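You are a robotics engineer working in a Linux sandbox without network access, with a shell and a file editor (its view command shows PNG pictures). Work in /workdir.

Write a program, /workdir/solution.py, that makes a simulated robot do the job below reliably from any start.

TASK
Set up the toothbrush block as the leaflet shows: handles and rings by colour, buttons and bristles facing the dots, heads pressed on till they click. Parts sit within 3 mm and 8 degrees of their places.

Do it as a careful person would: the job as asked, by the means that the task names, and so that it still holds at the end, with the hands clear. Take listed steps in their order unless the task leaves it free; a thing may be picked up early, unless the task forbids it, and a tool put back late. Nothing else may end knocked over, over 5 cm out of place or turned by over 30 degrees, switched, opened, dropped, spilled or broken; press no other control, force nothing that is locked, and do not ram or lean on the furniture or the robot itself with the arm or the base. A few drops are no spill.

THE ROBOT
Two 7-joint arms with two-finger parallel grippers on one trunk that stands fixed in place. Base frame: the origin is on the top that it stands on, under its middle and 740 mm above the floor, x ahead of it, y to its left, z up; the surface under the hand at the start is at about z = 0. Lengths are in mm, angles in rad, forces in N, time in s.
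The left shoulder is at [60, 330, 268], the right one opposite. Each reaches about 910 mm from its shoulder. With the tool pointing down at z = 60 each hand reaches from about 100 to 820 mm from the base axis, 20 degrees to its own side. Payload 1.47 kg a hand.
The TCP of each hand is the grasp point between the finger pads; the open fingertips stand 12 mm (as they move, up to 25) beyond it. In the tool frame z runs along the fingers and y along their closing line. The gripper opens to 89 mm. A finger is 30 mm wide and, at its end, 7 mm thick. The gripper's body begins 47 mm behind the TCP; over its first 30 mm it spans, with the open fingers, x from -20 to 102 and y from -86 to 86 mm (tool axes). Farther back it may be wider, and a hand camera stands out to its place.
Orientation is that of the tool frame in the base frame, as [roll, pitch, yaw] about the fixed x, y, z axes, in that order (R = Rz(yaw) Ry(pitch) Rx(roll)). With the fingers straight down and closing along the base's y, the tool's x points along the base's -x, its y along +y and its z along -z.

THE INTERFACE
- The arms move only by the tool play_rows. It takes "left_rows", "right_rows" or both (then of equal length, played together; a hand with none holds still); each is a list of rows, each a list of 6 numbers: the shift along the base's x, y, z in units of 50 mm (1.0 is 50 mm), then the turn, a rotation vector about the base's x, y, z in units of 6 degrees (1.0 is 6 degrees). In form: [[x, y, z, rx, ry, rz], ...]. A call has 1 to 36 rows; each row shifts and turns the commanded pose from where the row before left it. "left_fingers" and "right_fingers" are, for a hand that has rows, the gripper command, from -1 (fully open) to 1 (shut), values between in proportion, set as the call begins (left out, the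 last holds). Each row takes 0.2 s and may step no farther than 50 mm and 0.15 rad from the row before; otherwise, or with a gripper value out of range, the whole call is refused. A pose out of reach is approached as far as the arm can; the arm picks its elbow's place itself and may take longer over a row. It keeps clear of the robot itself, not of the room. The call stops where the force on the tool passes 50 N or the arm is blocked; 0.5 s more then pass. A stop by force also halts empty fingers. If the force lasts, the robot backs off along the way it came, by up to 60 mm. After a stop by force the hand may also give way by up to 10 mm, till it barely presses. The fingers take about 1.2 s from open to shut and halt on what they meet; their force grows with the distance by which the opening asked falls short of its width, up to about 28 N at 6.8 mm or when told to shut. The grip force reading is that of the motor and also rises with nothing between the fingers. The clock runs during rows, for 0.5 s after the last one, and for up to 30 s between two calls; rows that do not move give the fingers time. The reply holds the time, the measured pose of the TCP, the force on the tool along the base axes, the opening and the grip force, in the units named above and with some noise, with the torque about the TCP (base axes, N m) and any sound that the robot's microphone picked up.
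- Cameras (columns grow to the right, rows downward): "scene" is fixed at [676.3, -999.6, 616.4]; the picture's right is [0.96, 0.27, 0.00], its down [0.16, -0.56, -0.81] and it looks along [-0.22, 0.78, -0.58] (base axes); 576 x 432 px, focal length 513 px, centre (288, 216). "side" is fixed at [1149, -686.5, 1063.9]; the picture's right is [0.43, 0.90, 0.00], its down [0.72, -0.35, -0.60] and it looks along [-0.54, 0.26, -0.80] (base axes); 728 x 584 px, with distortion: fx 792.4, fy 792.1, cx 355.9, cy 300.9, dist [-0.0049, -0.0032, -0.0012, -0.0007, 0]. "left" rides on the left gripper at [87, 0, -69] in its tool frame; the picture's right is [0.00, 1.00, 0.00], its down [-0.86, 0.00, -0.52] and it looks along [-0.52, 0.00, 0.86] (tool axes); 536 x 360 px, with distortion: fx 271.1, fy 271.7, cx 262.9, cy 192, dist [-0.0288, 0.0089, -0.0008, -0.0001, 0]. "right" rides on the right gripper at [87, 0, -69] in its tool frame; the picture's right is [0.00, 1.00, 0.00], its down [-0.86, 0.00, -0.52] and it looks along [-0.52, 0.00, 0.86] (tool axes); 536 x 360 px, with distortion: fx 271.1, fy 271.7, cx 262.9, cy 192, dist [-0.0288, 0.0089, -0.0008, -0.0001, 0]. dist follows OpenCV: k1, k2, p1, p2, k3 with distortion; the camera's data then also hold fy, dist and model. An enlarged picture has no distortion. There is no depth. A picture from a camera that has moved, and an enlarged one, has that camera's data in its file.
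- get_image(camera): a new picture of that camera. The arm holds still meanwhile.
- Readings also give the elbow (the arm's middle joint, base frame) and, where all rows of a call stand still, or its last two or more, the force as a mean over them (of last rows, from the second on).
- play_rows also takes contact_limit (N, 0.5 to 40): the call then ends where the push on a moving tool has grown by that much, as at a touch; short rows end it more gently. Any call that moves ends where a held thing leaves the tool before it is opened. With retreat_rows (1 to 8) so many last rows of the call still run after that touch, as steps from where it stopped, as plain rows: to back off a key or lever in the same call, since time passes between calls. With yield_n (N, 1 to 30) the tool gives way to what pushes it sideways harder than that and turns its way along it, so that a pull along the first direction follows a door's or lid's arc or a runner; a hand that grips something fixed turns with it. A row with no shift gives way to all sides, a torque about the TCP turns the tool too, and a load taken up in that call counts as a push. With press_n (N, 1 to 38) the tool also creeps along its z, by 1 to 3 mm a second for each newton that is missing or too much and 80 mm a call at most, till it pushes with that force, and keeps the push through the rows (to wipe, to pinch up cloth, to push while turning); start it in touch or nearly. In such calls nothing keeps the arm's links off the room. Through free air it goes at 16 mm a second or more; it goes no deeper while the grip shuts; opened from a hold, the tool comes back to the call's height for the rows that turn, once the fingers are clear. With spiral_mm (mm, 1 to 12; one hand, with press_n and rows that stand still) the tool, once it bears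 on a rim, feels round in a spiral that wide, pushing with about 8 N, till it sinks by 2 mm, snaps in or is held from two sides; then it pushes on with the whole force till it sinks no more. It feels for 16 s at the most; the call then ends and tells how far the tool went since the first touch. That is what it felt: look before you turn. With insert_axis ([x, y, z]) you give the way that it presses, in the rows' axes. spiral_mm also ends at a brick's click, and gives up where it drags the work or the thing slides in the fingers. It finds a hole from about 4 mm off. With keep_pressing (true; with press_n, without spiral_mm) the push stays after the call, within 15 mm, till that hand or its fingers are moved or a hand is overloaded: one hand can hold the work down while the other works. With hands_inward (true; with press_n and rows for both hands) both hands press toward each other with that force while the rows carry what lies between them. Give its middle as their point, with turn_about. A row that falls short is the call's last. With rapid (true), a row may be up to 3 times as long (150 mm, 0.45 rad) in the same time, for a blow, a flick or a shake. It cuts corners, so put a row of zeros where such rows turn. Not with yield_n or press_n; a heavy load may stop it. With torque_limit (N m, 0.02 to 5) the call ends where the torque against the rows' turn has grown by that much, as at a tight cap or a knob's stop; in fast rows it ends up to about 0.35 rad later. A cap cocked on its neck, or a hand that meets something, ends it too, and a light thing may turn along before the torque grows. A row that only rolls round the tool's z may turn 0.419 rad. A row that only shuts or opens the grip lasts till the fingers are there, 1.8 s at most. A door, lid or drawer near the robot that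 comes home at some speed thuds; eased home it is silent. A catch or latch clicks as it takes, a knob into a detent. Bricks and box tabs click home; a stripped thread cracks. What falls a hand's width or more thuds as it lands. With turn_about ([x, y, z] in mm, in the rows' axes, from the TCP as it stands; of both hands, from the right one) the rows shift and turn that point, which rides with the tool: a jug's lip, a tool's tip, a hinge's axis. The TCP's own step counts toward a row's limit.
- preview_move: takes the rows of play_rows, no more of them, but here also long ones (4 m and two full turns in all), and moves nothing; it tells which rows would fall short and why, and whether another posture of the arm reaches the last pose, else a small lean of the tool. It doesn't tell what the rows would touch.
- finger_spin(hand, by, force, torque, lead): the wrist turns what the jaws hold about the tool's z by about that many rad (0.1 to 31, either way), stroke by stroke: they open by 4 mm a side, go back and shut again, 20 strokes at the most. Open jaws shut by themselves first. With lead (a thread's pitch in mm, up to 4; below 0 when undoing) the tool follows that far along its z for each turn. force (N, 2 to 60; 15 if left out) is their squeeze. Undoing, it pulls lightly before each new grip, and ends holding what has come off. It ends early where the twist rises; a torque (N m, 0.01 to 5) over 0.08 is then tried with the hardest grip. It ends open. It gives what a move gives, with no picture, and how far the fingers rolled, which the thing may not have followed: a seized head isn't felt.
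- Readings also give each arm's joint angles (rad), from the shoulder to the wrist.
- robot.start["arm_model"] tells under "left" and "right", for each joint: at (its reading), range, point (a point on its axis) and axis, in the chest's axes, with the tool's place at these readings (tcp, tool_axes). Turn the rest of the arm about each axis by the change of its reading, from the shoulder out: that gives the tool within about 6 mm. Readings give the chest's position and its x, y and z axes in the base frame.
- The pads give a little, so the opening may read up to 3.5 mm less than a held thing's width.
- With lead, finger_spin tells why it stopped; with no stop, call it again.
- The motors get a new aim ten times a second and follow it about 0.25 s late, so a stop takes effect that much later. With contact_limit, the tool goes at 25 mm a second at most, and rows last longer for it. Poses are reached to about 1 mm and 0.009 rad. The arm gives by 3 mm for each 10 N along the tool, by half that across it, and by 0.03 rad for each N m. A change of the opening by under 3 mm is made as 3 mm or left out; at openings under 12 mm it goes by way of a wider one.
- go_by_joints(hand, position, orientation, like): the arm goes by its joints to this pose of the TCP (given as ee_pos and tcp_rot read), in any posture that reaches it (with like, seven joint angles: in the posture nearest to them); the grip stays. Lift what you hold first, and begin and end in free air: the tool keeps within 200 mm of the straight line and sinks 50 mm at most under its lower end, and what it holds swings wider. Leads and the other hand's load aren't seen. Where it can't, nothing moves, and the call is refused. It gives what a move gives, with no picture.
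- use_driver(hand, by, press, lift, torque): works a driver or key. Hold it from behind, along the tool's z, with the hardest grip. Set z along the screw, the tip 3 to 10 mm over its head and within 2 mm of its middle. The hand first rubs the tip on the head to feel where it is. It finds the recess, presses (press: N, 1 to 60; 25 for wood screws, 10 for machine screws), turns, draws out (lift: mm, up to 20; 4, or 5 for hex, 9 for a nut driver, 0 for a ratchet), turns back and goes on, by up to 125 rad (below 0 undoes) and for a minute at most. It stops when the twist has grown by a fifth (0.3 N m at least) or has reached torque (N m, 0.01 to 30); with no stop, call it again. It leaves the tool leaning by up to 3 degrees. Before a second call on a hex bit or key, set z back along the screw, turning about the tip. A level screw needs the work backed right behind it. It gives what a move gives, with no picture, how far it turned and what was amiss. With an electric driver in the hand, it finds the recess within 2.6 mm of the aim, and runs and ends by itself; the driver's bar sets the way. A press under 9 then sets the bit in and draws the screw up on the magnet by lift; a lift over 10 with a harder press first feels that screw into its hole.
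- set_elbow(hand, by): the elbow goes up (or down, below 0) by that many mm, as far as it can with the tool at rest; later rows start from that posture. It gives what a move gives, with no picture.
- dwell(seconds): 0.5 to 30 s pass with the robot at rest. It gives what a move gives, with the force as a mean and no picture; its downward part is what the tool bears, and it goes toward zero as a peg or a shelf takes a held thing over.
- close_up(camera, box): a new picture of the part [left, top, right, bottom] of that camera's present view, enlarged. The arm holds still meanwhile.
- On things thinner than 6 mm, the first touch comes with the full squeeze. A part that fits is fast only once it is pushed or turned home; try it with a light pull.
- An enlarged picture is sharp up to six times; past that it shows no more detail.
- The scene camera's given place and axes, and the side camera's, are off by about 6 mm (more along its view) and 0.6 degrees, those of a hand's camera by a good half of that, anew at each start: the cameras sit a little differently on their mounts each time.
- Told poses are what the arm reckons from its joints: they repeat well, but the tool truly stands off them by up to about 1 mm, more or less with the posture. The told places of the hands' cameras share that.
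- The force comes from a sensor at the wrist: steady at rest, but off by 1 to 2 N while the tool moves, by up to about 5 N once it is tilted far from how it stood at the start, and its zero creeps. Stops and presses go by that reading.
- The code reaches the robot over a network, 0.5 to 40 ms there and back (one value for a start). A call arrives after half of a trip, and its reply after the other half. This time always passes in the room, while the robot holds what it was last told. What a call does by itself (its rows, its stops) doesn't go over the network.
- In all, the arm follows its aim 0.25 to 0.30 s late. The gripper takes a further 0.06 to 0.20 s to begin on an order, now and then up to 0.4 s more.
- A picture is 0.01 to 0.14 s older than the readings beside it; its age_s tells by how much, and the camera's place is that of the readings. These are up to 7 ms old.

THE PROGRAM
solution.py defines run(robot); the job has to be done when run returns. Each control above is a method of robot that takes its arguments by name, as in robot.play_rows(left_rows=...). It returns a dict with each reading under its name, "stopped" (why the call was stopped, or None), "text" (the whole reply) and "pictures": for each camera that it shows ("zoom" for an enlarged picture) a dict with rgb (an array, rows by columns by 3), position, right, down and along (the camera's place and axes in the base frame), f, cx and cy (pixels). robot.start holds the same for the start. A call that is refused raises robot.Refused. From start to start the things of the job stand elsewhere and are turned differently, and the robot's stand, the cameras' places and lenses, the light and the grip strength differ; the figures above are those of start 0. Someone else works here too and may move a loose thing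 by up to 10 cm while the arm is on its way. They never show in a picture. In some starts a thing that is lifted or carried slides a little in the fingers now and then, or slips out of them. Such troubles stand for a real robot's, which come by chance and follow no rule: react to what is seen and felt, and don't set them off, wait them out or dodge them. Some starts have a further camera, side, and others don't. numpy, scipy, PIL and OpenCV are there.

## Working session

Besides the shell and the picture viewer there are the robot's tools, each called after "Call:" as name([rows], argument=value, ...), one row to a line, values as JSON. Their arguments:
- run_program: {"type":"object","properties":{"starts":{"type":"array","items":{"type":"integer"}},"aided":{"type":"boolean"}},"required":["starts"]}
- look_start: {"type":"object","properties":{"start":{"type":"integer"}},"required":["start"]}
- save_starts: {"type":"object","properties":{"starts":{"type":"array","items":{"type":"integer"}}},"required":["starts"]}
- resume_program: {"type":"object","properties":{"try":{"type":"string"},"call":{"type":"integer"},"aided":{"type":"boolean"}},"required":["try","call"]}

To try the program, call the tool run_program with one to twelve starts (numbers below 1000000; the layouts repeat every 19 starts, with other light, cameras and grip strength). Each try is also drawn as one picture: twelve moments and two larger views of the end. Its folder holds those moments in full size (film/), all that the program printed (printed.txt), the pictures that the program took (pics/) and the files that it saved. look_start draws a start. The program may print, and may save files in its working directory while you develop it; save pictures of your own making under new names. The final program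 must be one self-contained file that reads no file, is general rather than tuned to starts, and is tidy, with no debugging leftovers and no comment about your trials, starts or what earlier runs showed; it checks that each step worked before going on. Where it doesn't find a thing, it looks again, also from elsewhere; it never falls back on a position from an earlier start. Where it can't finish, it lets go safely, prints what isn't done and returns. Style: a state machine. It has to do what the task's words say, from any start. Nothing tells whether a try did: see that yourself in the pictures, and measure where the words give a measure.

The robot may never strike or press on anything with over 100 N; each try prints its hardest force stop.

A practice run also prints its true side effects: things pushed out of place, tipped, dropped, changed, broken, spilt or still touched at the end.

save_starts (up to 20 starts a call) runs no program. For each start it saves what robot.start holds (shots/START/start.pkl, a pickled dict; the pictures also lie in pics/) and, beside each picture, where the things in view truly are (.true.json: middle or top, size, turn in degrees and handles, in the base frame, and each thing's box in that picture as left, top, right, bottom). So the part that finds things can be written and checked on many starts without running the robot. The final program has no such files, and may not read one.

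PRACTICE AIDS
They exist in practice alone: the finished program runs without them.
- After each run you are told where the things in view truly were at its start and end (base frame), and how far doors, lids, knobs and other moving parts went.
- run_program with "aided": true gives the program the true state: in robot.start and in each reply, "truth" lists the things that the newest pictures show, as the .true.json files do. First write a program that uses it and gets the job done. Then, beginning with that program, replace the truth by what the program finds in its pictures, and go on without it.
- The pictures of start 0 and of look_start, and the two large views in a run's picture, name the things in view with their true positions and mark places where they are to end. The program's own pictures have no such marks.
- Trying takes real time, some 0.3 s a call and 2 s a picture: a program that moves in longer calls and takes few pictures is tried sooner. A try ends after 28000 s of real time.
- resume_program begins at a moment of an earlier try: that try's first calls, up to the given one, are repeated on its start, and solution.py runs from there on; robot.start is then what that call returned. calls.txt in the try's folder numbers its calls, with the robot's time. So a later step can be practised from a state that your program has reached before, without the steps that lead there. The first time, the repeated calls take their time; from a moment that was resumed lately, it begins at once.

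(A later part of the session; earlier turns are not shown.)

```bash
cd /workdir && cat src/g_job.py
```

```text
# --------------------------------------------------------------------------- the job

SHOULDER, COLLAR_TOP, CLICK_TRAVEL, COVER_FOOT = 132.0, 137.5, 13.5, 35.0
PRESS_OPENING = 32.0
MOST_ATTEMPTS, MOST_SETBACKS = 14, 12     # for one part


class State(enum.Enum):
    ORIENT = "orient"
    SURVEY = "survey"
    MEASURE = "measure"
    PLAN = "make_plan"
    PICK = "pick"
    PLACE = "place"
    PRESS = "press"
    TURN = "turn"
    REVIEW = "review"
    RECOVER = "recover"
    FINISH = "finish"
    END = None


class Job:
    """The state machine.  Each state is a method that returns the next state, or raises a Setback."""

    def __init__(self, robot):
        self.robot = robot
        self.leaflet, self.block, self.rack = Thing("leaflet", LEAFLET), Thing("block", BLOCK), Thing("rack", RACK)
        holes = {name: frame((x, 0, HOLE_FLOOR)) for name, (x, _) in HOLES.items()}
        handles = [Thing(f"{colour} handle", HANDLE, colour, self.block, holes[colour]) for colour in ("teal", "pink")]
        rings = [Thing(f"{on.colour} ring", RING, on.colour, on, frame(UP * SHOULDER)) for on in handles]
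        self.heads = [Thing(f"{on.colour} brush's head", HEAD, "", on, frame(UP * COLLAR_TOP)) for on in handles]
        covers = [Thing(f"{on.base.colour} brush's cover", COVER, "", on, frame(UP * COVER_FOOT)) for on in self.heads]
        others = [Thing(name, kind, "", self.block, holes[name]) for name, kind in (("tube", TUBE), ("beaker", BEAKER))]
        self.parts = handles + rings + self.heads + covers + others
        self.arms = [Arm(robot, name) for name in HANDS]
        self.room = Room(self.arms, [self.leaflet, self.block, self.rack, *self.parts])
        self.eyes, self.planner = Eyes(robot, self.room), Planner(self.room)
        self.part = self.plan = self.arm = None
        self.setbacks = 0

    def run(self):
        state = State.ORIENT
        while state is not State.END:
            try:
                state = getattr(self, state.value)()
            except (Setback, self.robot.Refused) as trouble:
                print(f"{state.name}: {trouble}")
                if isinstance(trouble, Lost):
                    self.forget(trouble.thing, refuted=state is State.MEASURE)
                elif state in (State.PICK, State.PLACE):
                    self.planner.failed.append(self.plan)
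                self.setbacks += 1
                state = State.END if state is State.FINISH else State.RECOVER if self.setbacks < MOST_SETBACKS else State.FINISH
        undone = [part.name for part in self.parts if not part.done]
        print("Not done: " + ", ".join(undone) if undone else "The block is set up.")

    def forget(self, thing, refuted=False):
        """Marks a thing as still to be found, and with a part all that was set on it."""
        for part in self.parts:
            if part.done and part.base is thing is not self.block:
                self.forget(part)
        if thing.pose is not None:
            near = thing.base and thing.base.pose is not None and length((thing.pose - thing.goal())[:2, 3]) < 20
            thing.maybe_seated = thing.done or bool(near) and not refuted
            thing.last_seen, thing.pose, thing.done = thing.pose, None, False

    def take_up(self, *things):
        """Chooses the arm that is nearer to the things, with a liking for one whose camera is calibrated."""
        def reach(arm):
            return max(length((thing.middle() - arm.chain.shoulder)[:2]) for thing in things) - 120 * arm.calibrated
        return self.use(min(self.arms, key=reach))

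    def use(self, arm):
        self.arm = arm
        if not arm.calibrated:
            self.eyes.calibrate(arm, self.block)
        return arm

    def orient(self):
        """Raises the hands over all that stands on the table, and finds the leaflet and the block."""
        for arm in self.arms:
            arm.shift(UP * max(350 - arm.pose[2, 3], 2))
            if self.setbacks:
                self.room.follow(arm, np.append(arm.joints[:6], wrapped(arm.joints[6] + 1.8, 5.6)))
        views = self.eyes.fixed() + [self.eyes.wide(arm) for arm in self.arms]
        for thing in (self.leaflet, self.block):
            if thing.pose is None:
                self.eyes.spot_large(thing, views)
            if thing.pose is None:
                raise Setback(f"the {thing.name} is not in sight")
        self.room.fence(self.leaflet)
        self.room.choose_rests()
        for arm in self.arms:
            arm.calibrated = False
        self.reseat()
        self.take_up(self.block)
        self.reseat()
        return State.SURVEY

    def reseat(self):
        """What stands in the block has gone along with it."""
        for part in self.parts:
            if part.done:
                part.pose = part.goal()

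    def survey(self):
        """Looks all over the table for the parts whose places are not known, first near where they were."""
        missing = [part for part in self.parts if part.pose is None and not part.maybe_seated]
        missing.sort(key=lambda part: part.kind is HEAD)
        if missing:
            near = self.block.pose if missing[0].last_seen is None else missing[0].last_seen
            for count, arm in enumerate(self.eyes.lookouts(near[:3, 3] * (1, 1, 0))):
                view = self.eyes.wide(arm)
                for (kind, _), (*alike,) in itertools.groupby(missing, lambda part: (part.kind, part.colour)):
                    if count < 4 and alike[0].last_seen is None:
                        self.eyes.spot_parts(arm, view, alike, standing(kind, RACK_TOP * (kind is HEAD)))
                        continue
                    for level in (0, RACK_TOP, BLOCK_TOP):
                        self.eyes.spot_parts(arm, view, alike, raised(standing(kind) + fallen(kind), level))
                missing = [part for part in missing if part.pose is None]
                if not missing:
                    break
            else:
                for part in missing:
                    part.maybe_seated = part.attempts > 0
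                self.setbacks += 2
                raise Setback("not found: " + ", ".join(part.name for part in missing))
        if self.rack.pose is None and all(head.pose is not None and not head.attempts for head in self.heads):
            self.eyes.spot_rack(self.take_up(*self.heads), self.rack, self.heads)
        self.room.choose_rests()
        return State.MEASURE

    def twist(self, part):
        """How far a part is turned from the way in which the block faces."""
        return wrapped(yaw_of(part.pose) - yaw_of(self.block.pose), part.kind.period) if part.kind.period else 0.0

    def measure(self):
        """Measures the part that the leaflet names next, and decides what it still needs."""
        part = self.part = next((part for part in self.parts if not part.done), None)
        if part is None:
            return State.REVIEW
        if part.maybe_seated:
            part.pose, part.maybe_seated = part.goal(), False
        arm = self.take_up(part, part.base)
        pose = self.eyes.measure(arm, part)
        part.pose = settled(part, pose)
        miss = apply(pose - part.goal(), UP * part.kind.height / 2)
        if length(miss[:2]) < 5 and miss[2] < -3.5:
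            raise Lost(part)
        if part.kind is HEAD and length(miss[:2]) < 4 and miss[2] < CLICK_TRAVEL + 3:
            if not part.clicked or miss[2] > 2.8:
                return self.attempt(State.PRESS)
            part.base.pose = settled(part.base, self.eyes.measure(arm, part.base))
            twists = np.array([self.twist(part), self.twist(part.base)])
            if np.abs(twists).max() > 5 * DEG and abs(twists.mean()) > 2 * DEG:
                return self.attempt(State.TURN)
        elif length(miss) > 2.8 or abs(self.twist(part)) > 4 * DEG or tilt_of(pose) > 7 * DEG:
            return self.attempt(State.PLAN)
        part.done, self.setbacks, self.planner.failed = True, 0, []
        return State.MEASURE

    def attempt(self, state):
        self.part.attempts += 1
        return state if self.part.attempts <= MOST_ATTEMPTS else State.FINISH

    def make_plan(self):
        """Plans to take the part to its place or, failing that, to where it can be taken better."""
        spots, plans = self.planner.free_spots(self.part, self.block, self.leaflet), []
        for arm in (self.arm, self.room.other(self.arm)):
            if not plans or plans[0].cost > 5:
                plan = self.planner.to_seat(arm, self.part) or self.planner.to_table(arm, self.part, spots)
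                plans += [plan] * bool(plan)
        if not plans:
            raise Setback(f"there is no way to take the {self.part.name}")
        self.plan = min(plans, key=lambda plan: plan.cost + 1.5 * (plan.arm is not self.arm))
        self.use(self.plan.arm)
        return State.PICK

    def pick(self):
        arm, part = self.arm, self.part
        self.room.travel(arm, self.plan.over_part)
        over = arm.pose
        arm.load_pose = self.grasp()
        arm.load, part.last_seen, part.clicked = part, part.pose, False
        arm.glide(raised(arm.pose, LIFT_OFF + 4), step=4)
        arm.glide(shifted(arm.pose, (over - arm.pose)[:3, 3]))
        return State.PLACE

    def grasp(self):
        """Goes down by sight and shuts the fingers on the part; gives its pose in the tool frame."""
        arm, part, plan = self.arm, self.part, self.plan
        arm.fingers(plan.opening)
        self.eyes.touch_up(arm, part)
        tips = carried((part.pose @ plan.grip)[None], finger_balls(plan.opening))[0]
        arm.glide(raised(part.pose @ plan.grip, part.corners()[:, 2].max() + 14 - tips[:, 2].min()), contact_limit=10)
        self.eyes.touch_up(arm, part)
        tool = part.pose @ plan.grip
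        arm.glide(raised(tool, arm.pose[2, 3] - tool[2, 3]))
        arm.glide(raised(tool, 4), step=3, contact_limit=5)
        arm.home_in(np.zeros(3), tool[:3, 3] + 3 * UP, 0.6)
        arm.move(raised(tool, -1), step=0.6, contact_limit=3)
        load_pose = inverse(arm.pose) @ part.pose
        arm.fingers(0)
        if abs(arm.opening - plan.hold.width) > 5:
            raise Setback(f"the fingers closed to {arm.opening} mm on the {part.name}")
        return load_pose

    def place(self):
        arm, part, plan = self.arm, self.part, self.plan
        self.room.travel(arm, plan.over_goal)
        if plan.base:
            self.insert()
        else:
            self.set_down(plan.goal)
        if plan.base and part.kind is HEAD:
            arm.shift(-42 * UP, step=1.2, contact_limit=18)
            part.clicked = arm.heard("snap")
        self.let_go()
        return State.MEASURE

    def insert(self):
        """Lines the held part up over its seat by sight and lowers it till it bears."""
        arm, lead, plan = self.arm, self.part.kind.lead, self.plan
        self.line_up(lead + 25)
        self.line_up(lead + 4)
        for aside in [np.zeros(3), np.zeros(3), *circle(1.2, 0, 5)]:
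            foot = apply(arm.pose, arm.load_pose[:3, 3])
            over = foot[2] - plan.goal[2, 3]
            arm.home_in(arm.load_pose[:3, 3], plan.goal[:3, 3] + aside + over * UP, 0.35)
            arm.shift(-UP * (over + 7), step=1.0, contact_limit=4)
            short = apply(arm.pose, arm.load_pose[:3, 3])[2] - plan.goal[2, 3]
            if short < (10 if plan.base is self.block else 3.2):
                return
            arm.shift(2.5 * UP)
            self.eyes.see_load(arm, plan.base, plan.goal[:3, 3] + lead * UP, True)
        raise Setback(f"the {self.part.name} does not go into its seat")

    def line_up(self, height):
        arm, plan = self.arm, self.plan
        arm.glide(raised(plan.goal, height) @ inverse(arm.load_pose), contact_limit=8)
        self.eyes.see_load(arm, plan.base, plan.goal[:3, 3] + self.part.kind.lead * UP, False)

    def set_down(self, goal):
        arm = self.arm
        arm.glide(raised(goal, 30) @ inverse(arm.load_pose), contact_limit=8)
        self.eyes.see_load(arm, None, goal[:3, 3], False)
        arm.move(raised(goal, 8) @ inverse(arm.load_pose), step=3, contact_limit=4)
        arm.shift(-14 * UP, step=0.8, contact_limit=3)

    def let_go(self):
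        """Opens the fingers and lifts the hand clear of what stands below it."""
        arm = self.arm
        if arm.load:
            arm.unload()
        arm.fingers(max(arm.opening, self.plan.opening if self.plan else 0))
        tops = [CRUISE] + [part.corners()[:, 2].max() + 25 for part in self.parts if part.pose is not None]
        tips = carried(arm.pose[None], finger_balls(arm.opening))[0]
        if (rise := max(tops) + 6 - tips[:, 2].min()) > 0:
            arm.shift(UP * min(rise, 25), step=4)
            arm.shift(UP * max(rise - 25, 1))
        arm.fingers(FULL_OPENING)

    def press(self):
        """Pushes a head down with the palm, harder each time, till it clicks."""
        arm, head = self.arm, self.part
        home, over = self.planner.to_press(arm, head)
        self.room.travel(arm, over)
        arm.fingers(PRESS_OPENING)
        self.eyes.touch_up(arm, head)
        home[:2, 3] = head.pose[:2, 3]
        arm.glide(raised(home, arm.pose[2, 3] - home[2, 3]))
        arm.glide(raised(home, CLICK_TRAVEL + 8), contact_limit=6)
        for force in (12, 20, 27, 33, 38, 38):
            arm.home_in(np.zeros(3), np.append(home[:2, 3], arm.pose[2, 3]), 0.5)
            arm.shift(-UP * (arm.pose[2, 3] - home[2, 3] + 2), step=1.2, contact_limit=3)
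            already_home = arm.pose[2, 3] - home[2, 3] < 1.5
            arm.play(np.zeros((8, 6)), press_n=force)
            head.clicked = arm.heard("snap") or already_home and force > 30
            arm.shift(3 * UP)
            if head.clicked:
                break
        else:
            raise Setback(f"the {head.name} does not click")
        head.pose = raised(head.pose, (head.goal() - head.pose)[2, 3])
        self.let_go()
        return State.MEASURE

    def turn(self):
        """Turns a whole brush in its hole by its head, till button and bristles face the dot."""
        head = self.part
        self.make_plan()
        self.room.travel(self.arm, self.plan.over_part)
        self.grasp()
        self.arm.shift(np.zeros(3), -UP * (self.twist(head) + self.twist(head.base)) / 2,
                       turn_about=(head.pose - self.arm.pose)[:3, 3].tolist())
        self.let_go()
        return State.MEASURE

    def review(self):
        """Makes sure that every thing still is where it was last measured."""
        self.eyes.confirm(self.take_up(self.block), self.block)
        for part in self.parts:
            if part.pose is not None:
                try:
                    self.eyes.confirm(self.take_up(part), part)
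                except Lost:
                    self.forget(part)
        return State.FINISH if all(part.done for part in self.parts) else State.SURVEY

    def recover(self):
        """Puts back what the hand still holds, gets it clear and takes stock."""
        if self.arm is not None:
            arm = self.arm
            if arm.load:
                arm.fingers(0)
                arm.shift(UP * max(CRUISE + 60 - arm.load.lowest(arm.pose @ arm.load_pose), 1))
                self.room.travel(arm, self.plan.over_part)
                self.set_down(arm.load.last_seen)
            self.let_go()
        oriented = self.block.pose is not None and any(arm.calibrated for arm in self.arms)
        return State.REVIEW if oriented else State.ORIENT

    def finish(self):
        self.recover()
        return State.END


def run(robot):
    Job(robot).run()
```

```bash
cd /workdir && cat src/c_vision.py
```

```text
# --------------------------------------------------------------------------- pictures

PAINTS = ("teal", "pink", "green", "blue", "grey", "cool", "plain", "dark", "light")


def ramp(values, none, full):
    return np.clip((values - none) / (full - none), 0, 1)


class View:
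    """A picture without distortion, with its camera's pose and the solids of the hand that shows in it."""

    def __init__(self, picture, mount=np.eye(4), opening=None):
        self.rgb = np.ascontiguousarray(picture["rgb"])
        self.focus = np.array([picture["f"], picture.get("fy", picture["f"])])
        self.centre = np.array([picture["cx"], picture["cy"]]) - 0.5
        self.size = np.array(self.rgb.shape[1::-1])
        if "dist" in picture:
            matrix = np.vstack([np.column_stack([np.diag(self.focus), self.centre]), UP])
            maps = cv2.initUndistortRectifyMap(matrix, np.array(picture["dist"], float), None, matrix,
                                               self.size.tolist(), cv2.CV_32FC1)
            self.rgb = cv2.remap(self.rgb, *maps, cv2.INTER_LINEAR, borderMode=cv2.BORDER_REPLICATE)
        axes = np.column_stack([picture[axis] for axis in ("right", "down", "along")])
        self.told = frame(picture["position"], Rotation.from_matrix(axes).as_rotvec())
        self.pose = self.told @ mount
        self.tool = self.told @ inverse(LENS)
        self.fingers = [] if opening is None else [solid.at(self.tool) for solid in finger_solids(opening)]

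    @property
    def eye(self):
        return self.pose[:3, 3]

    def project(self, points):
        seen = (points - self.eye) @ self.pose[:3, :3]
        return self.centre + self.focus * seen[..., :2] / np.maximum(seen[..., 2:], 1)

    def scale(self, point):
        """Pixels a millimetre."""
        return self.focus[0] / max((point - self.eye) @ self.pose[:3, 2], 30)

    def frames(self, pixels, border=3):
        return np.all((pixels > border) & (pixels < self.size - 1 - border), axis=-1)

    def sees(self, points, blockers=()):
        seen = self.frames(self.project(points))
        for solid in [*self.fingers, *blockers]:
            seen &= ~solid.hides(self.eye, points)
        return seen

    def in_front(self, blockers, point, radius):
        """Those of the solids that stand near the sight line to a point."""
        line = np.linspace(self.eye, point, 24)
        return [solid for solid in blockers if solid.distance(line).min() < radius + 15]

    def tones(self):
        return cv2.GaussianBlur(np.log(self.rgb.astype(np.float32) + 25), (0, 0), 0.8)

    def paints(self):
        """One map for each of PAINTS; a step of 1 is a clear one, and above 0.5 a pixel may have that paint."""
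        red, green, blue = np.moveaxis(np.log(cv2.GaussianBlur(self.rgb.astype(np.float32), (0, 0), 0.7) + 8), 2, 0)
        redder, yellower, warmth, light = red - green, green - blue, red - blue, (red + green + blue) / 3
        darker = (cv2.blur(light, (91, 91)) - light) / 0.3
        return np.dstack([
            ramp(-redder, -0.05, 0.3) * ramp(yellower + 0.5 * redder, 0.4, 0.15) * ramp(yellower, -0.1, -0.02),
            ramp(redder - yellower, 0.1, 0.3),
            ramp(-redder, 0.03, 0.2) * ramp(yellower + 0.35 * redder, -0.03, 0.06),
            ramp(-warmth, -0.14, 0.1) * ramp(redder, -0.6, -0.4),
            ramp(np.abs(warmth - 0.05), 0.4, 0.2) * ramp(np.percentile(red[::4, ::4], 75) - red, 0.1, 0.35),
            (0.48 - np.clip(warmth, -0.3, 0.8)) / 0.3,
            -np.abs(redder) / 0.3,
            0.5 + darker,
            0.5 - darker]).astype(np.float32)

    def spots(self, pixels):
        """Rows and columns of the pixels nearest to these places."""
        places = np.clip(np.rint(pixels), 0, self.size - 1).astype(int)
        return places[..., 1], places[..., 0]


class Outline:
    """The edges of a thing that a view would show if it had a given pose."""

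    def __init__(self, thing, pose, view, blockers=None, most=400):
        kind = thing.kind
        chosen, bounding = kind.showing(apply(inverse(pose), view.eye))
        points = apply(pose, kind.edges[chosen, 0])
        kept = np.arange(len(chosen)) if blockers is None else np.flatnonzero(view.sees(points, blockers))
        self.share = len(kept) / max(len(chosen), 1)
        kept = kept[np.linspace(0, len(kept) - 1, min(most, len(kept))).astype(int)]
        edges = kind.edges[chosen[kept]] @ pose[:3, :3].T
        self.view, self.points, self.bounding = view, points[kept], bounding[kept]
        self.owners = kind.owners[chosen[kept]]
        self.paints = np.array([thing.paint(piece.paint) for piece in kind.pieces])[self.owners]
        self.scale = view.scale(apply(pose, UP * kind.height / 2))
        self.pixels = view.project(self.points)
        across = unit(view.project(self.points + 0.1 * edges[:, 1]) - self.pixels)[:, ::-1] * (1, -1)
        outward = view.project(self.points + 0.1 * (edges[:, 2] + edges[:, 3])) - self.pixels
        self.normals = across * np.where(np.sum(across * outward, 1) < 0, -1, 1)[:, None]

    def slopes(self, ways, pivot):
        """Pixels that each edge moves along its normal when the thing moves in each of the ways."""
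        moves = ways[:, None, :3] + np.cross(ways[:, None, 3:], self.points - pivot)
        return 100 * np.sum((self.view.project(self.points + 0.01 * moves) - self.pixels) * self.normals, 2).T

    def support(self, slack, shifts=np.zeros((1, 3))):
        """How well the picture bears out each edge (-1 to 1) within a slack in mm, for each shift of the thing."""
        view, reach = self.view, self.normals * max(1.6, slack * self.scale)
        pixels = view.project(self.points + shifts[:, None])
        inside, outside = view.spots(pixels - reach), view.spots(pixels + reach)
        painted = np.clip(view.paints[(*inside, self.paints)] - view.paints[(*outside, self.paints)], -1, 1)
        contrast = np.minimum(np.abs(view.tones[inside] - view.tones[outside]).sum(-1) / 0.4, 1)
        return np.where(self.bounding, 0.75 * painted + 0.25 * contrast, 0.4 * contrast) * view.frames(pixels)

    def offsets(self, slack):
        """Pixels along each edge's normal to the nearest clear step in the picture, and how clear that is."""
        if not len(self.points):
            return np.zeros((2, 0))
        reach = max(2.0, slack * self.scale)
        steps = np.arange(-np.ceil(reach) - 2, np.ceil(reach) + 2.1, 0.5)
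        places = (self.pixels[:, None] + steps[:, None] * self.normals[:, None]).astype(np.float32)
        along = (self.normals[:, None, ::-1] * (1.5, -1.5)).astype(np.float32)
        tones = sum(cv2.remap(self.view.tones, places + side * along, None, cv2.INTER_LINEAR,
                              borderMode=cv2.BORDER_REPLICATE) for side in (-1, 0, 1)) / 3
        slope = length(tones[:, 4:] - tones[:, :-4]) / 2
        before, here, after, steps = slope[:, :-2], slope[:, 1:-1], slope[:, 2:], steps[3:-3]
        paint = self.view.paints[(*self.view.spots(places), self.paints[:, None])]
        fitting = 1 + 2 * self.bounding[:, None] * np.clip(paint[:, :-6] - paint[:, 6:], 0, 1)
        worth = ((here >= before) & (here > after)) * fitting * np.sqrt(here) * np.exp(-0.7 * (steps / reach) ** 2)
        best = np.arange(len(worth)), worth.argmax(1)
        fine = 0.25 * (after[best] - before[best]) / np.maximum(2 * here[best] - before[best] - after[best], 1e-6)
        return steps[best[1]] + np.clip(fine, -0.5, 0.5), ramp(here[best], 0.012, 0.05) * (worth[best] > 0)

    def hits(self):
        """How well each edge lies on one of the picture (0 to 1)."""
        offsets, clear = self.offsets(0.6)
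        return clear * (np.abs(offsets) < max(1.0, 0.35 * self.scale))


# --------------------------------------------------------------------------- fitting shapes to pictures

@dataclass
class Fit:
    pose: np.ndarray
    sharp: float    # the share of the outline that lies on edges of the picture
    painted: float  # how well the colours agree
    share: float    # the share of the outline that is in sight
    evidence: float  # the count of edges that speak for the pose, less those against it

    @property
    def worth(self):
        return self.sharp + self.painted


def freedom(shifts, turns=()):
    """Ways in which a pose may be off, as rows of shift and turn, each as long as that error is likely to be."""
    return np.array([(*shift, 0, 0, 0) for shift in shifts] + [(0, 0, 0, *turn) for turn in turns], float)


ON_TABLE = freedom([(10, 0, 0), (0, 10, 0), (0, 0, 0.3)], [(0, 0, 0.1)])
TIPPING = freedom([(10, 0, 0), (0, 10, 0), (0, 0, 0.3)], 0.1 * np.eye(3))
ANY_WAY = freedom(10 * np.eye(3), 0.15 * np.eye(3))


def nudged(pose, change, pivot):
    return frame(pivot + change[:3], change[3:]) @ frame(-pivot) @ pose


def grid(reach, step):
    """Level shifts that fill a square."""
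    counts = np.arange(-round(reach / step), round(reach / step) + 1) * step
    return np.array([(x, y, 0.0) for x in counts for y in counts])


def outlines(thing, pose, views, blockers, most=400, biases=None):
    """A thing's outline in each view.  A bias is the shift by which one view disagrees with the others."""
    middle, radius = apply(pose, UP * thing.kind.height / 2), np.hypot(thing.kind.height / 2, thing.kind.radius)
    return [Outline(thing, shifted(pose, bias), view, view.in_front(blockers, middle, radius), most)
            for view, bias in zip(views, np.zeros((len(views), 3)) if biases is None else biases)]


def slide(thing, pose, views, blockers, reach):
    """The best pose among level shifts, from coarse to fine."""
    while reach > 1.2:
        step = max(reach / 7, 0.5)
        shifts = grid(reach, step)
        support = np.hstack([line.support(step, shifts) for line in outlines(thing, pose, views, blockers, 150)])
        worth = support.sum(1) / max(support.shape[1], 1) - 0.02 * length(shifts) / reach
        pose, reach = shifted(pose, shifts[worth.argmax()]), 1.5 * step
    return pose


def fit(thing, pose, views, blockers=(), ways=ON_TABLE, reach=8.0, slacks=(2, 1.4, 1, 0.7, 0.45, 0.3)):
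    """The better of the fits from the pose that is expected and from the likeliest one within reach."""
    likeliest = slide(thing, pose, views, blockers, reach)
    starts = [likeliest] + [pose] * bool(length((likeliest - pose)[:3, 3]) > 1)
    return max((refine(thing, start, views, blockers, ways, slacks) for start in starts), key=lambda seen: seen.evidence)


def refine(thing, pose, views, blockers, ways, slacks):
    """Draws a thing's outline onto the edges in the views."""
    wobble = 0.25 * (len(views) > 1)
    used = np.zeros(len(ways) + 3 * len(views))
    biases = used[len(ways):].reshape(-1, 3)
    for slack in slacks:
        lines = outlines(thing, pose, views, blockers, biases=wobble * biases)
        pivot = apply(pose, UP * thing.kind.height / 2)
        slopes = np.hstack([np.vstack([line.slopes(ways, pivot) for line in lines]),
                            block_diag(*(line.slopes(freedom(wobble * np.eye(3)), pivot) for line in lines))])
        offsets, clear = np.hstack([line.offsets(slack) for line in lines])
        spread = np.hstack([np.full(len(line.points), max(0.6, 0.3 * slack * line.scale)) for line in lines])
        change = np.zeros(len(used))
        for widen in (3, 2, 1, 1):
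            weights = 0.15 * clear / (1 + ((offsets - slopes @ change) / (widen * spread)) ** 2) ** 2
            change = np.linalg.solve(slopes.T * weights @ slopes + np.eye(len(used)), slopes.T * weights @ offsets - used)
        used += change
        pose = nudged(pose, change[:len(ways)] @ ways, pivot)
    return judge(pose, outlines(thing, pose, views, blockers, biases=wobble * biases))


def judge(pose, lines):
    sharp = painted = count = 0
    for line in lines:
        sharp += line.hits() @ line.bounding
        painted += np.maximum(line.support(1.0), line.support(2.6))[0] @ line.bounding
        count += line.bounding.sum()
    return Fit(pose, sharp / max(count, 12), painted / max(count, 12), max(line.share for line in lines),
               sharp + painted - 0.9 * count)


def fit_held(part, views, blockers, felt):
    """Fits a part between the pads.  It may have slid along its axis, unless its height has just been felt."""
    (ahead, across, _), axis = views[0].tool[:3, :3].T, part.pose[:3, 2]
    sliding = unit(np.cross(across, axis)) if felt else 3 * axis
    ways = freedom([sliding, across], [0.01 * across, 0.003 * ahead, 0.004 * axis])

    def agreement(seen):
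        lines = outlines(part, seen.pose, views, blockers)
        telling = np.hstack([np.abs(line.slopes(ways[:1], 0)[:, 0]) / line.scale for line in lines])
        return (np.hstack([line.hits() for line in lines]) @ telling / max(telling.sum(), 1)
                - 0.01 * length((seen.pose - part.pose)[:3, 3]))

    slips = [slip for slip in range(-18, 7, 3) if abs(slip) <= (0 if felt else part.kind.height / 3)]
    return max((fit(part, shifted(part.pose, slip * axis), views, blockers, ways, 0) for slip in slips), key=agreement)


def attitudes(kind, pose, leaning):
    """Poses of a part that a coarse look cannot tell from this one."""
    middle = apply(pose, UP * kind.height / 2)
    if kind is RING:
        tilts = range(18, 91, 18) if middle[2] < 2 * BLOCK_TOP else ()
        tips = [np.zeros(3)] + [tip for tilt in tilts for tip in circle(tilt * DEG, 0, 6 + tilt // 6)]
        return [frame(middle, tip) @ frame(-UP * kind.height / 2) for tip in tips]
    spins = [spun(pose, turn) for turn in np.arange(0, kind.period or DEG, 9 * DEG)]
    tips = circle(9 * DEG, 0, 8) @ pose[:3, :3].T if leaning else ()
    return spins + [nudged(pose, np.hstack([np.zeros(3), tip]), middle) for tip in tips]


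def likely_attitudes(thing, pose, views, blockers, shifts, slack):
    """The first attitude and up to three unlike ones that the pictures bear out best, each with its best shift."""
    poses = np.array(attitudes(thing.kind, pose, leaning=len(views) > 1))
    counts = np.zeros((len(poses), len(shifts)))
    for row, turned in zip(counts, poses):
        for line in outlines(thing, turned, views, blockers):
            row += (line.support(slack, shifts) - 0.3) @ line.bounding
    chosen = []
    for index in np.argsort(-counts.max(1)):
        if all(length(turn_between(poses[other], poses[index])) > 25 * DEG for other in chosen):
            chosen.append(index)
    return [shifted(poses[index], shifts[counts[index].argmax()]) for index in {0, *chosen[:3]}]


def recognise(thing, pose, views, blockers=(), ways=ON_TABLE, reach=10.0, expected=()):
    """Fits a part whose attitude is not yet known.  With several views, it may lie anywhere along the first one."""
    middle = apply(pose, UP * thing.kind.height / 2)
    blockers = [solid for solid in blockers if solid.distance(middle) > 0]
    wide = grid(reach, 2)
    if len(views) > 1:
        wide = np.vstack([grid(2, 2) + way * unit(middle - views[0].eye) for way in np.arange(-reach, reach + 1, 2)])
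    fits = [fit(thing, start, views, blockers, ways, 4) for start in (pose, *expected)]
    for shifts, slack in ((wide, 2.0), (grid(1, 1), 1.0)):
        starts = likely_attitudes(thing, pose, views, blockers, shifts, slack)
        fits += [fit(thing, start, views, blockers, ways, 0) for start in starts]
        best = max(fits, key=lambda seen: seen.evidence)
        pose = best.pose
    return best


def search(thing, view, stances, blockers=(), most=3):
    """The likeliest poses of a thing in a whole picture.  A stance is a pose at the origin that it may have.

    An outline counts for more the better it is borne out on all of its sides, and for less
    where a thing behind it may be what the picture shows.
    """
    kind, tile = thing.kind, 100.0
    cells = grid(tile / 2, kind.grain)
    tiles = grid(9 * tile, tile)
    tiles = tiles[(tiles[:, 0] >= -tile) & view.frames(view.project(tiles + UP * kind.height / 2), -60)]
    marked = view.paints[..., thing.paint(kind.mark[0])] > 0.5
    found = []
    for middle in tiles:
        spots, backed = {}, {}
        for stance in stances:
            mark = apply(stance, kind.mark[1])
            if (height := round(mark[2])) not in spots:
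                pixels = view.project(middle + cells + UP * height)
                spots[height] = shifts = cells[marked[view.spots(pixels)] & view.frames(pixels)]
                if len(shifts):
                    rays = middle + shifts + UP * height - view.eye
                    seen, free = view.sees(view.eye + [rays, rays * view.eye[2] / (view.eye[2] - height)], blockers)
                    spots[height], backed[height] = shifts[seen], ~free[seen]
            if len(shifts := spots[height]):
                pose = shifted(stance, middle - mark * (1, 1, 0))
                line = Outline(thing, pose, view, most=70)
                sides = np.maximum(line.normals @ circle(1, 0, 8)[:, :2].T, 0) ** 2 * line.bounding[:, None]
                support = line.support(0.8 * kind.grain, shifts) @ sides / np.maximum(sides.sum(0), 2)
                support = (support.mean(1) + support.min(1)) / 2 - 0.15 * backed[height]
                found.append((support.max(), shifted(pose, shifts[support.argmax()])))
    best = []
    for support, pose in sorted(found, key=lambda entry: -entry[0]):
        ends = apply(pose, [kind.mark[1], (0, 0, 0)])
        if support > 0.22 and all(length(ends - apply(other, [kind.mark[1], (0, 0, 0)])).max() > 20 for _, other in best):
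            best.append((support, pose))
            if len(best) == most:
                break
    return best


def standing(kind, height=0.0):
    step = min(2.2 * kind.grain / kind.radius, np.pi / 4) if kind.radius > 20 else FULL_TURN
    return [upright(0, 0, height, yaw) for yaw in np.arange(0, kind.period or 1e-3, step)]


def fallen(kind):
    """The stances of a part that lies on its side or stands on its head."""
    centred, resting = frame(-UP * kind.height / 2), kind.solids[0].half[0]
    ways = circle(np.pi / 2, 0, 8 + int(1.6 * kind.height / kind.grain))
    lying = [spun(frame(UP * resting, way) @ centred, azimuth_of(way)) for way in ways]
    return lying + [frame(UP * kind.height, (np.pi, 0, 0))] * (kind in (COVER, BEAKER))


def settled(thing, pose):
    """A measured pose without the slight tilt and height that are only noise."""
    middle, half = apply(pose, UP * thing.kind.height / 2), thing.kind.height / 2
    if tilt_of(pose) > (9 if thing.kind is RING else 4) * DEG:
        return pose
    level = min((0, HOLE_FLOOR, RACK_TOP, BLOCK_TOP), key=lambda z: abs(middle[2] - half - z))
    return upright(*middle[:2], level if abs(middle[2] - half - level) < 2.5 else middle[2] - half, yaw_of(pose))
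```

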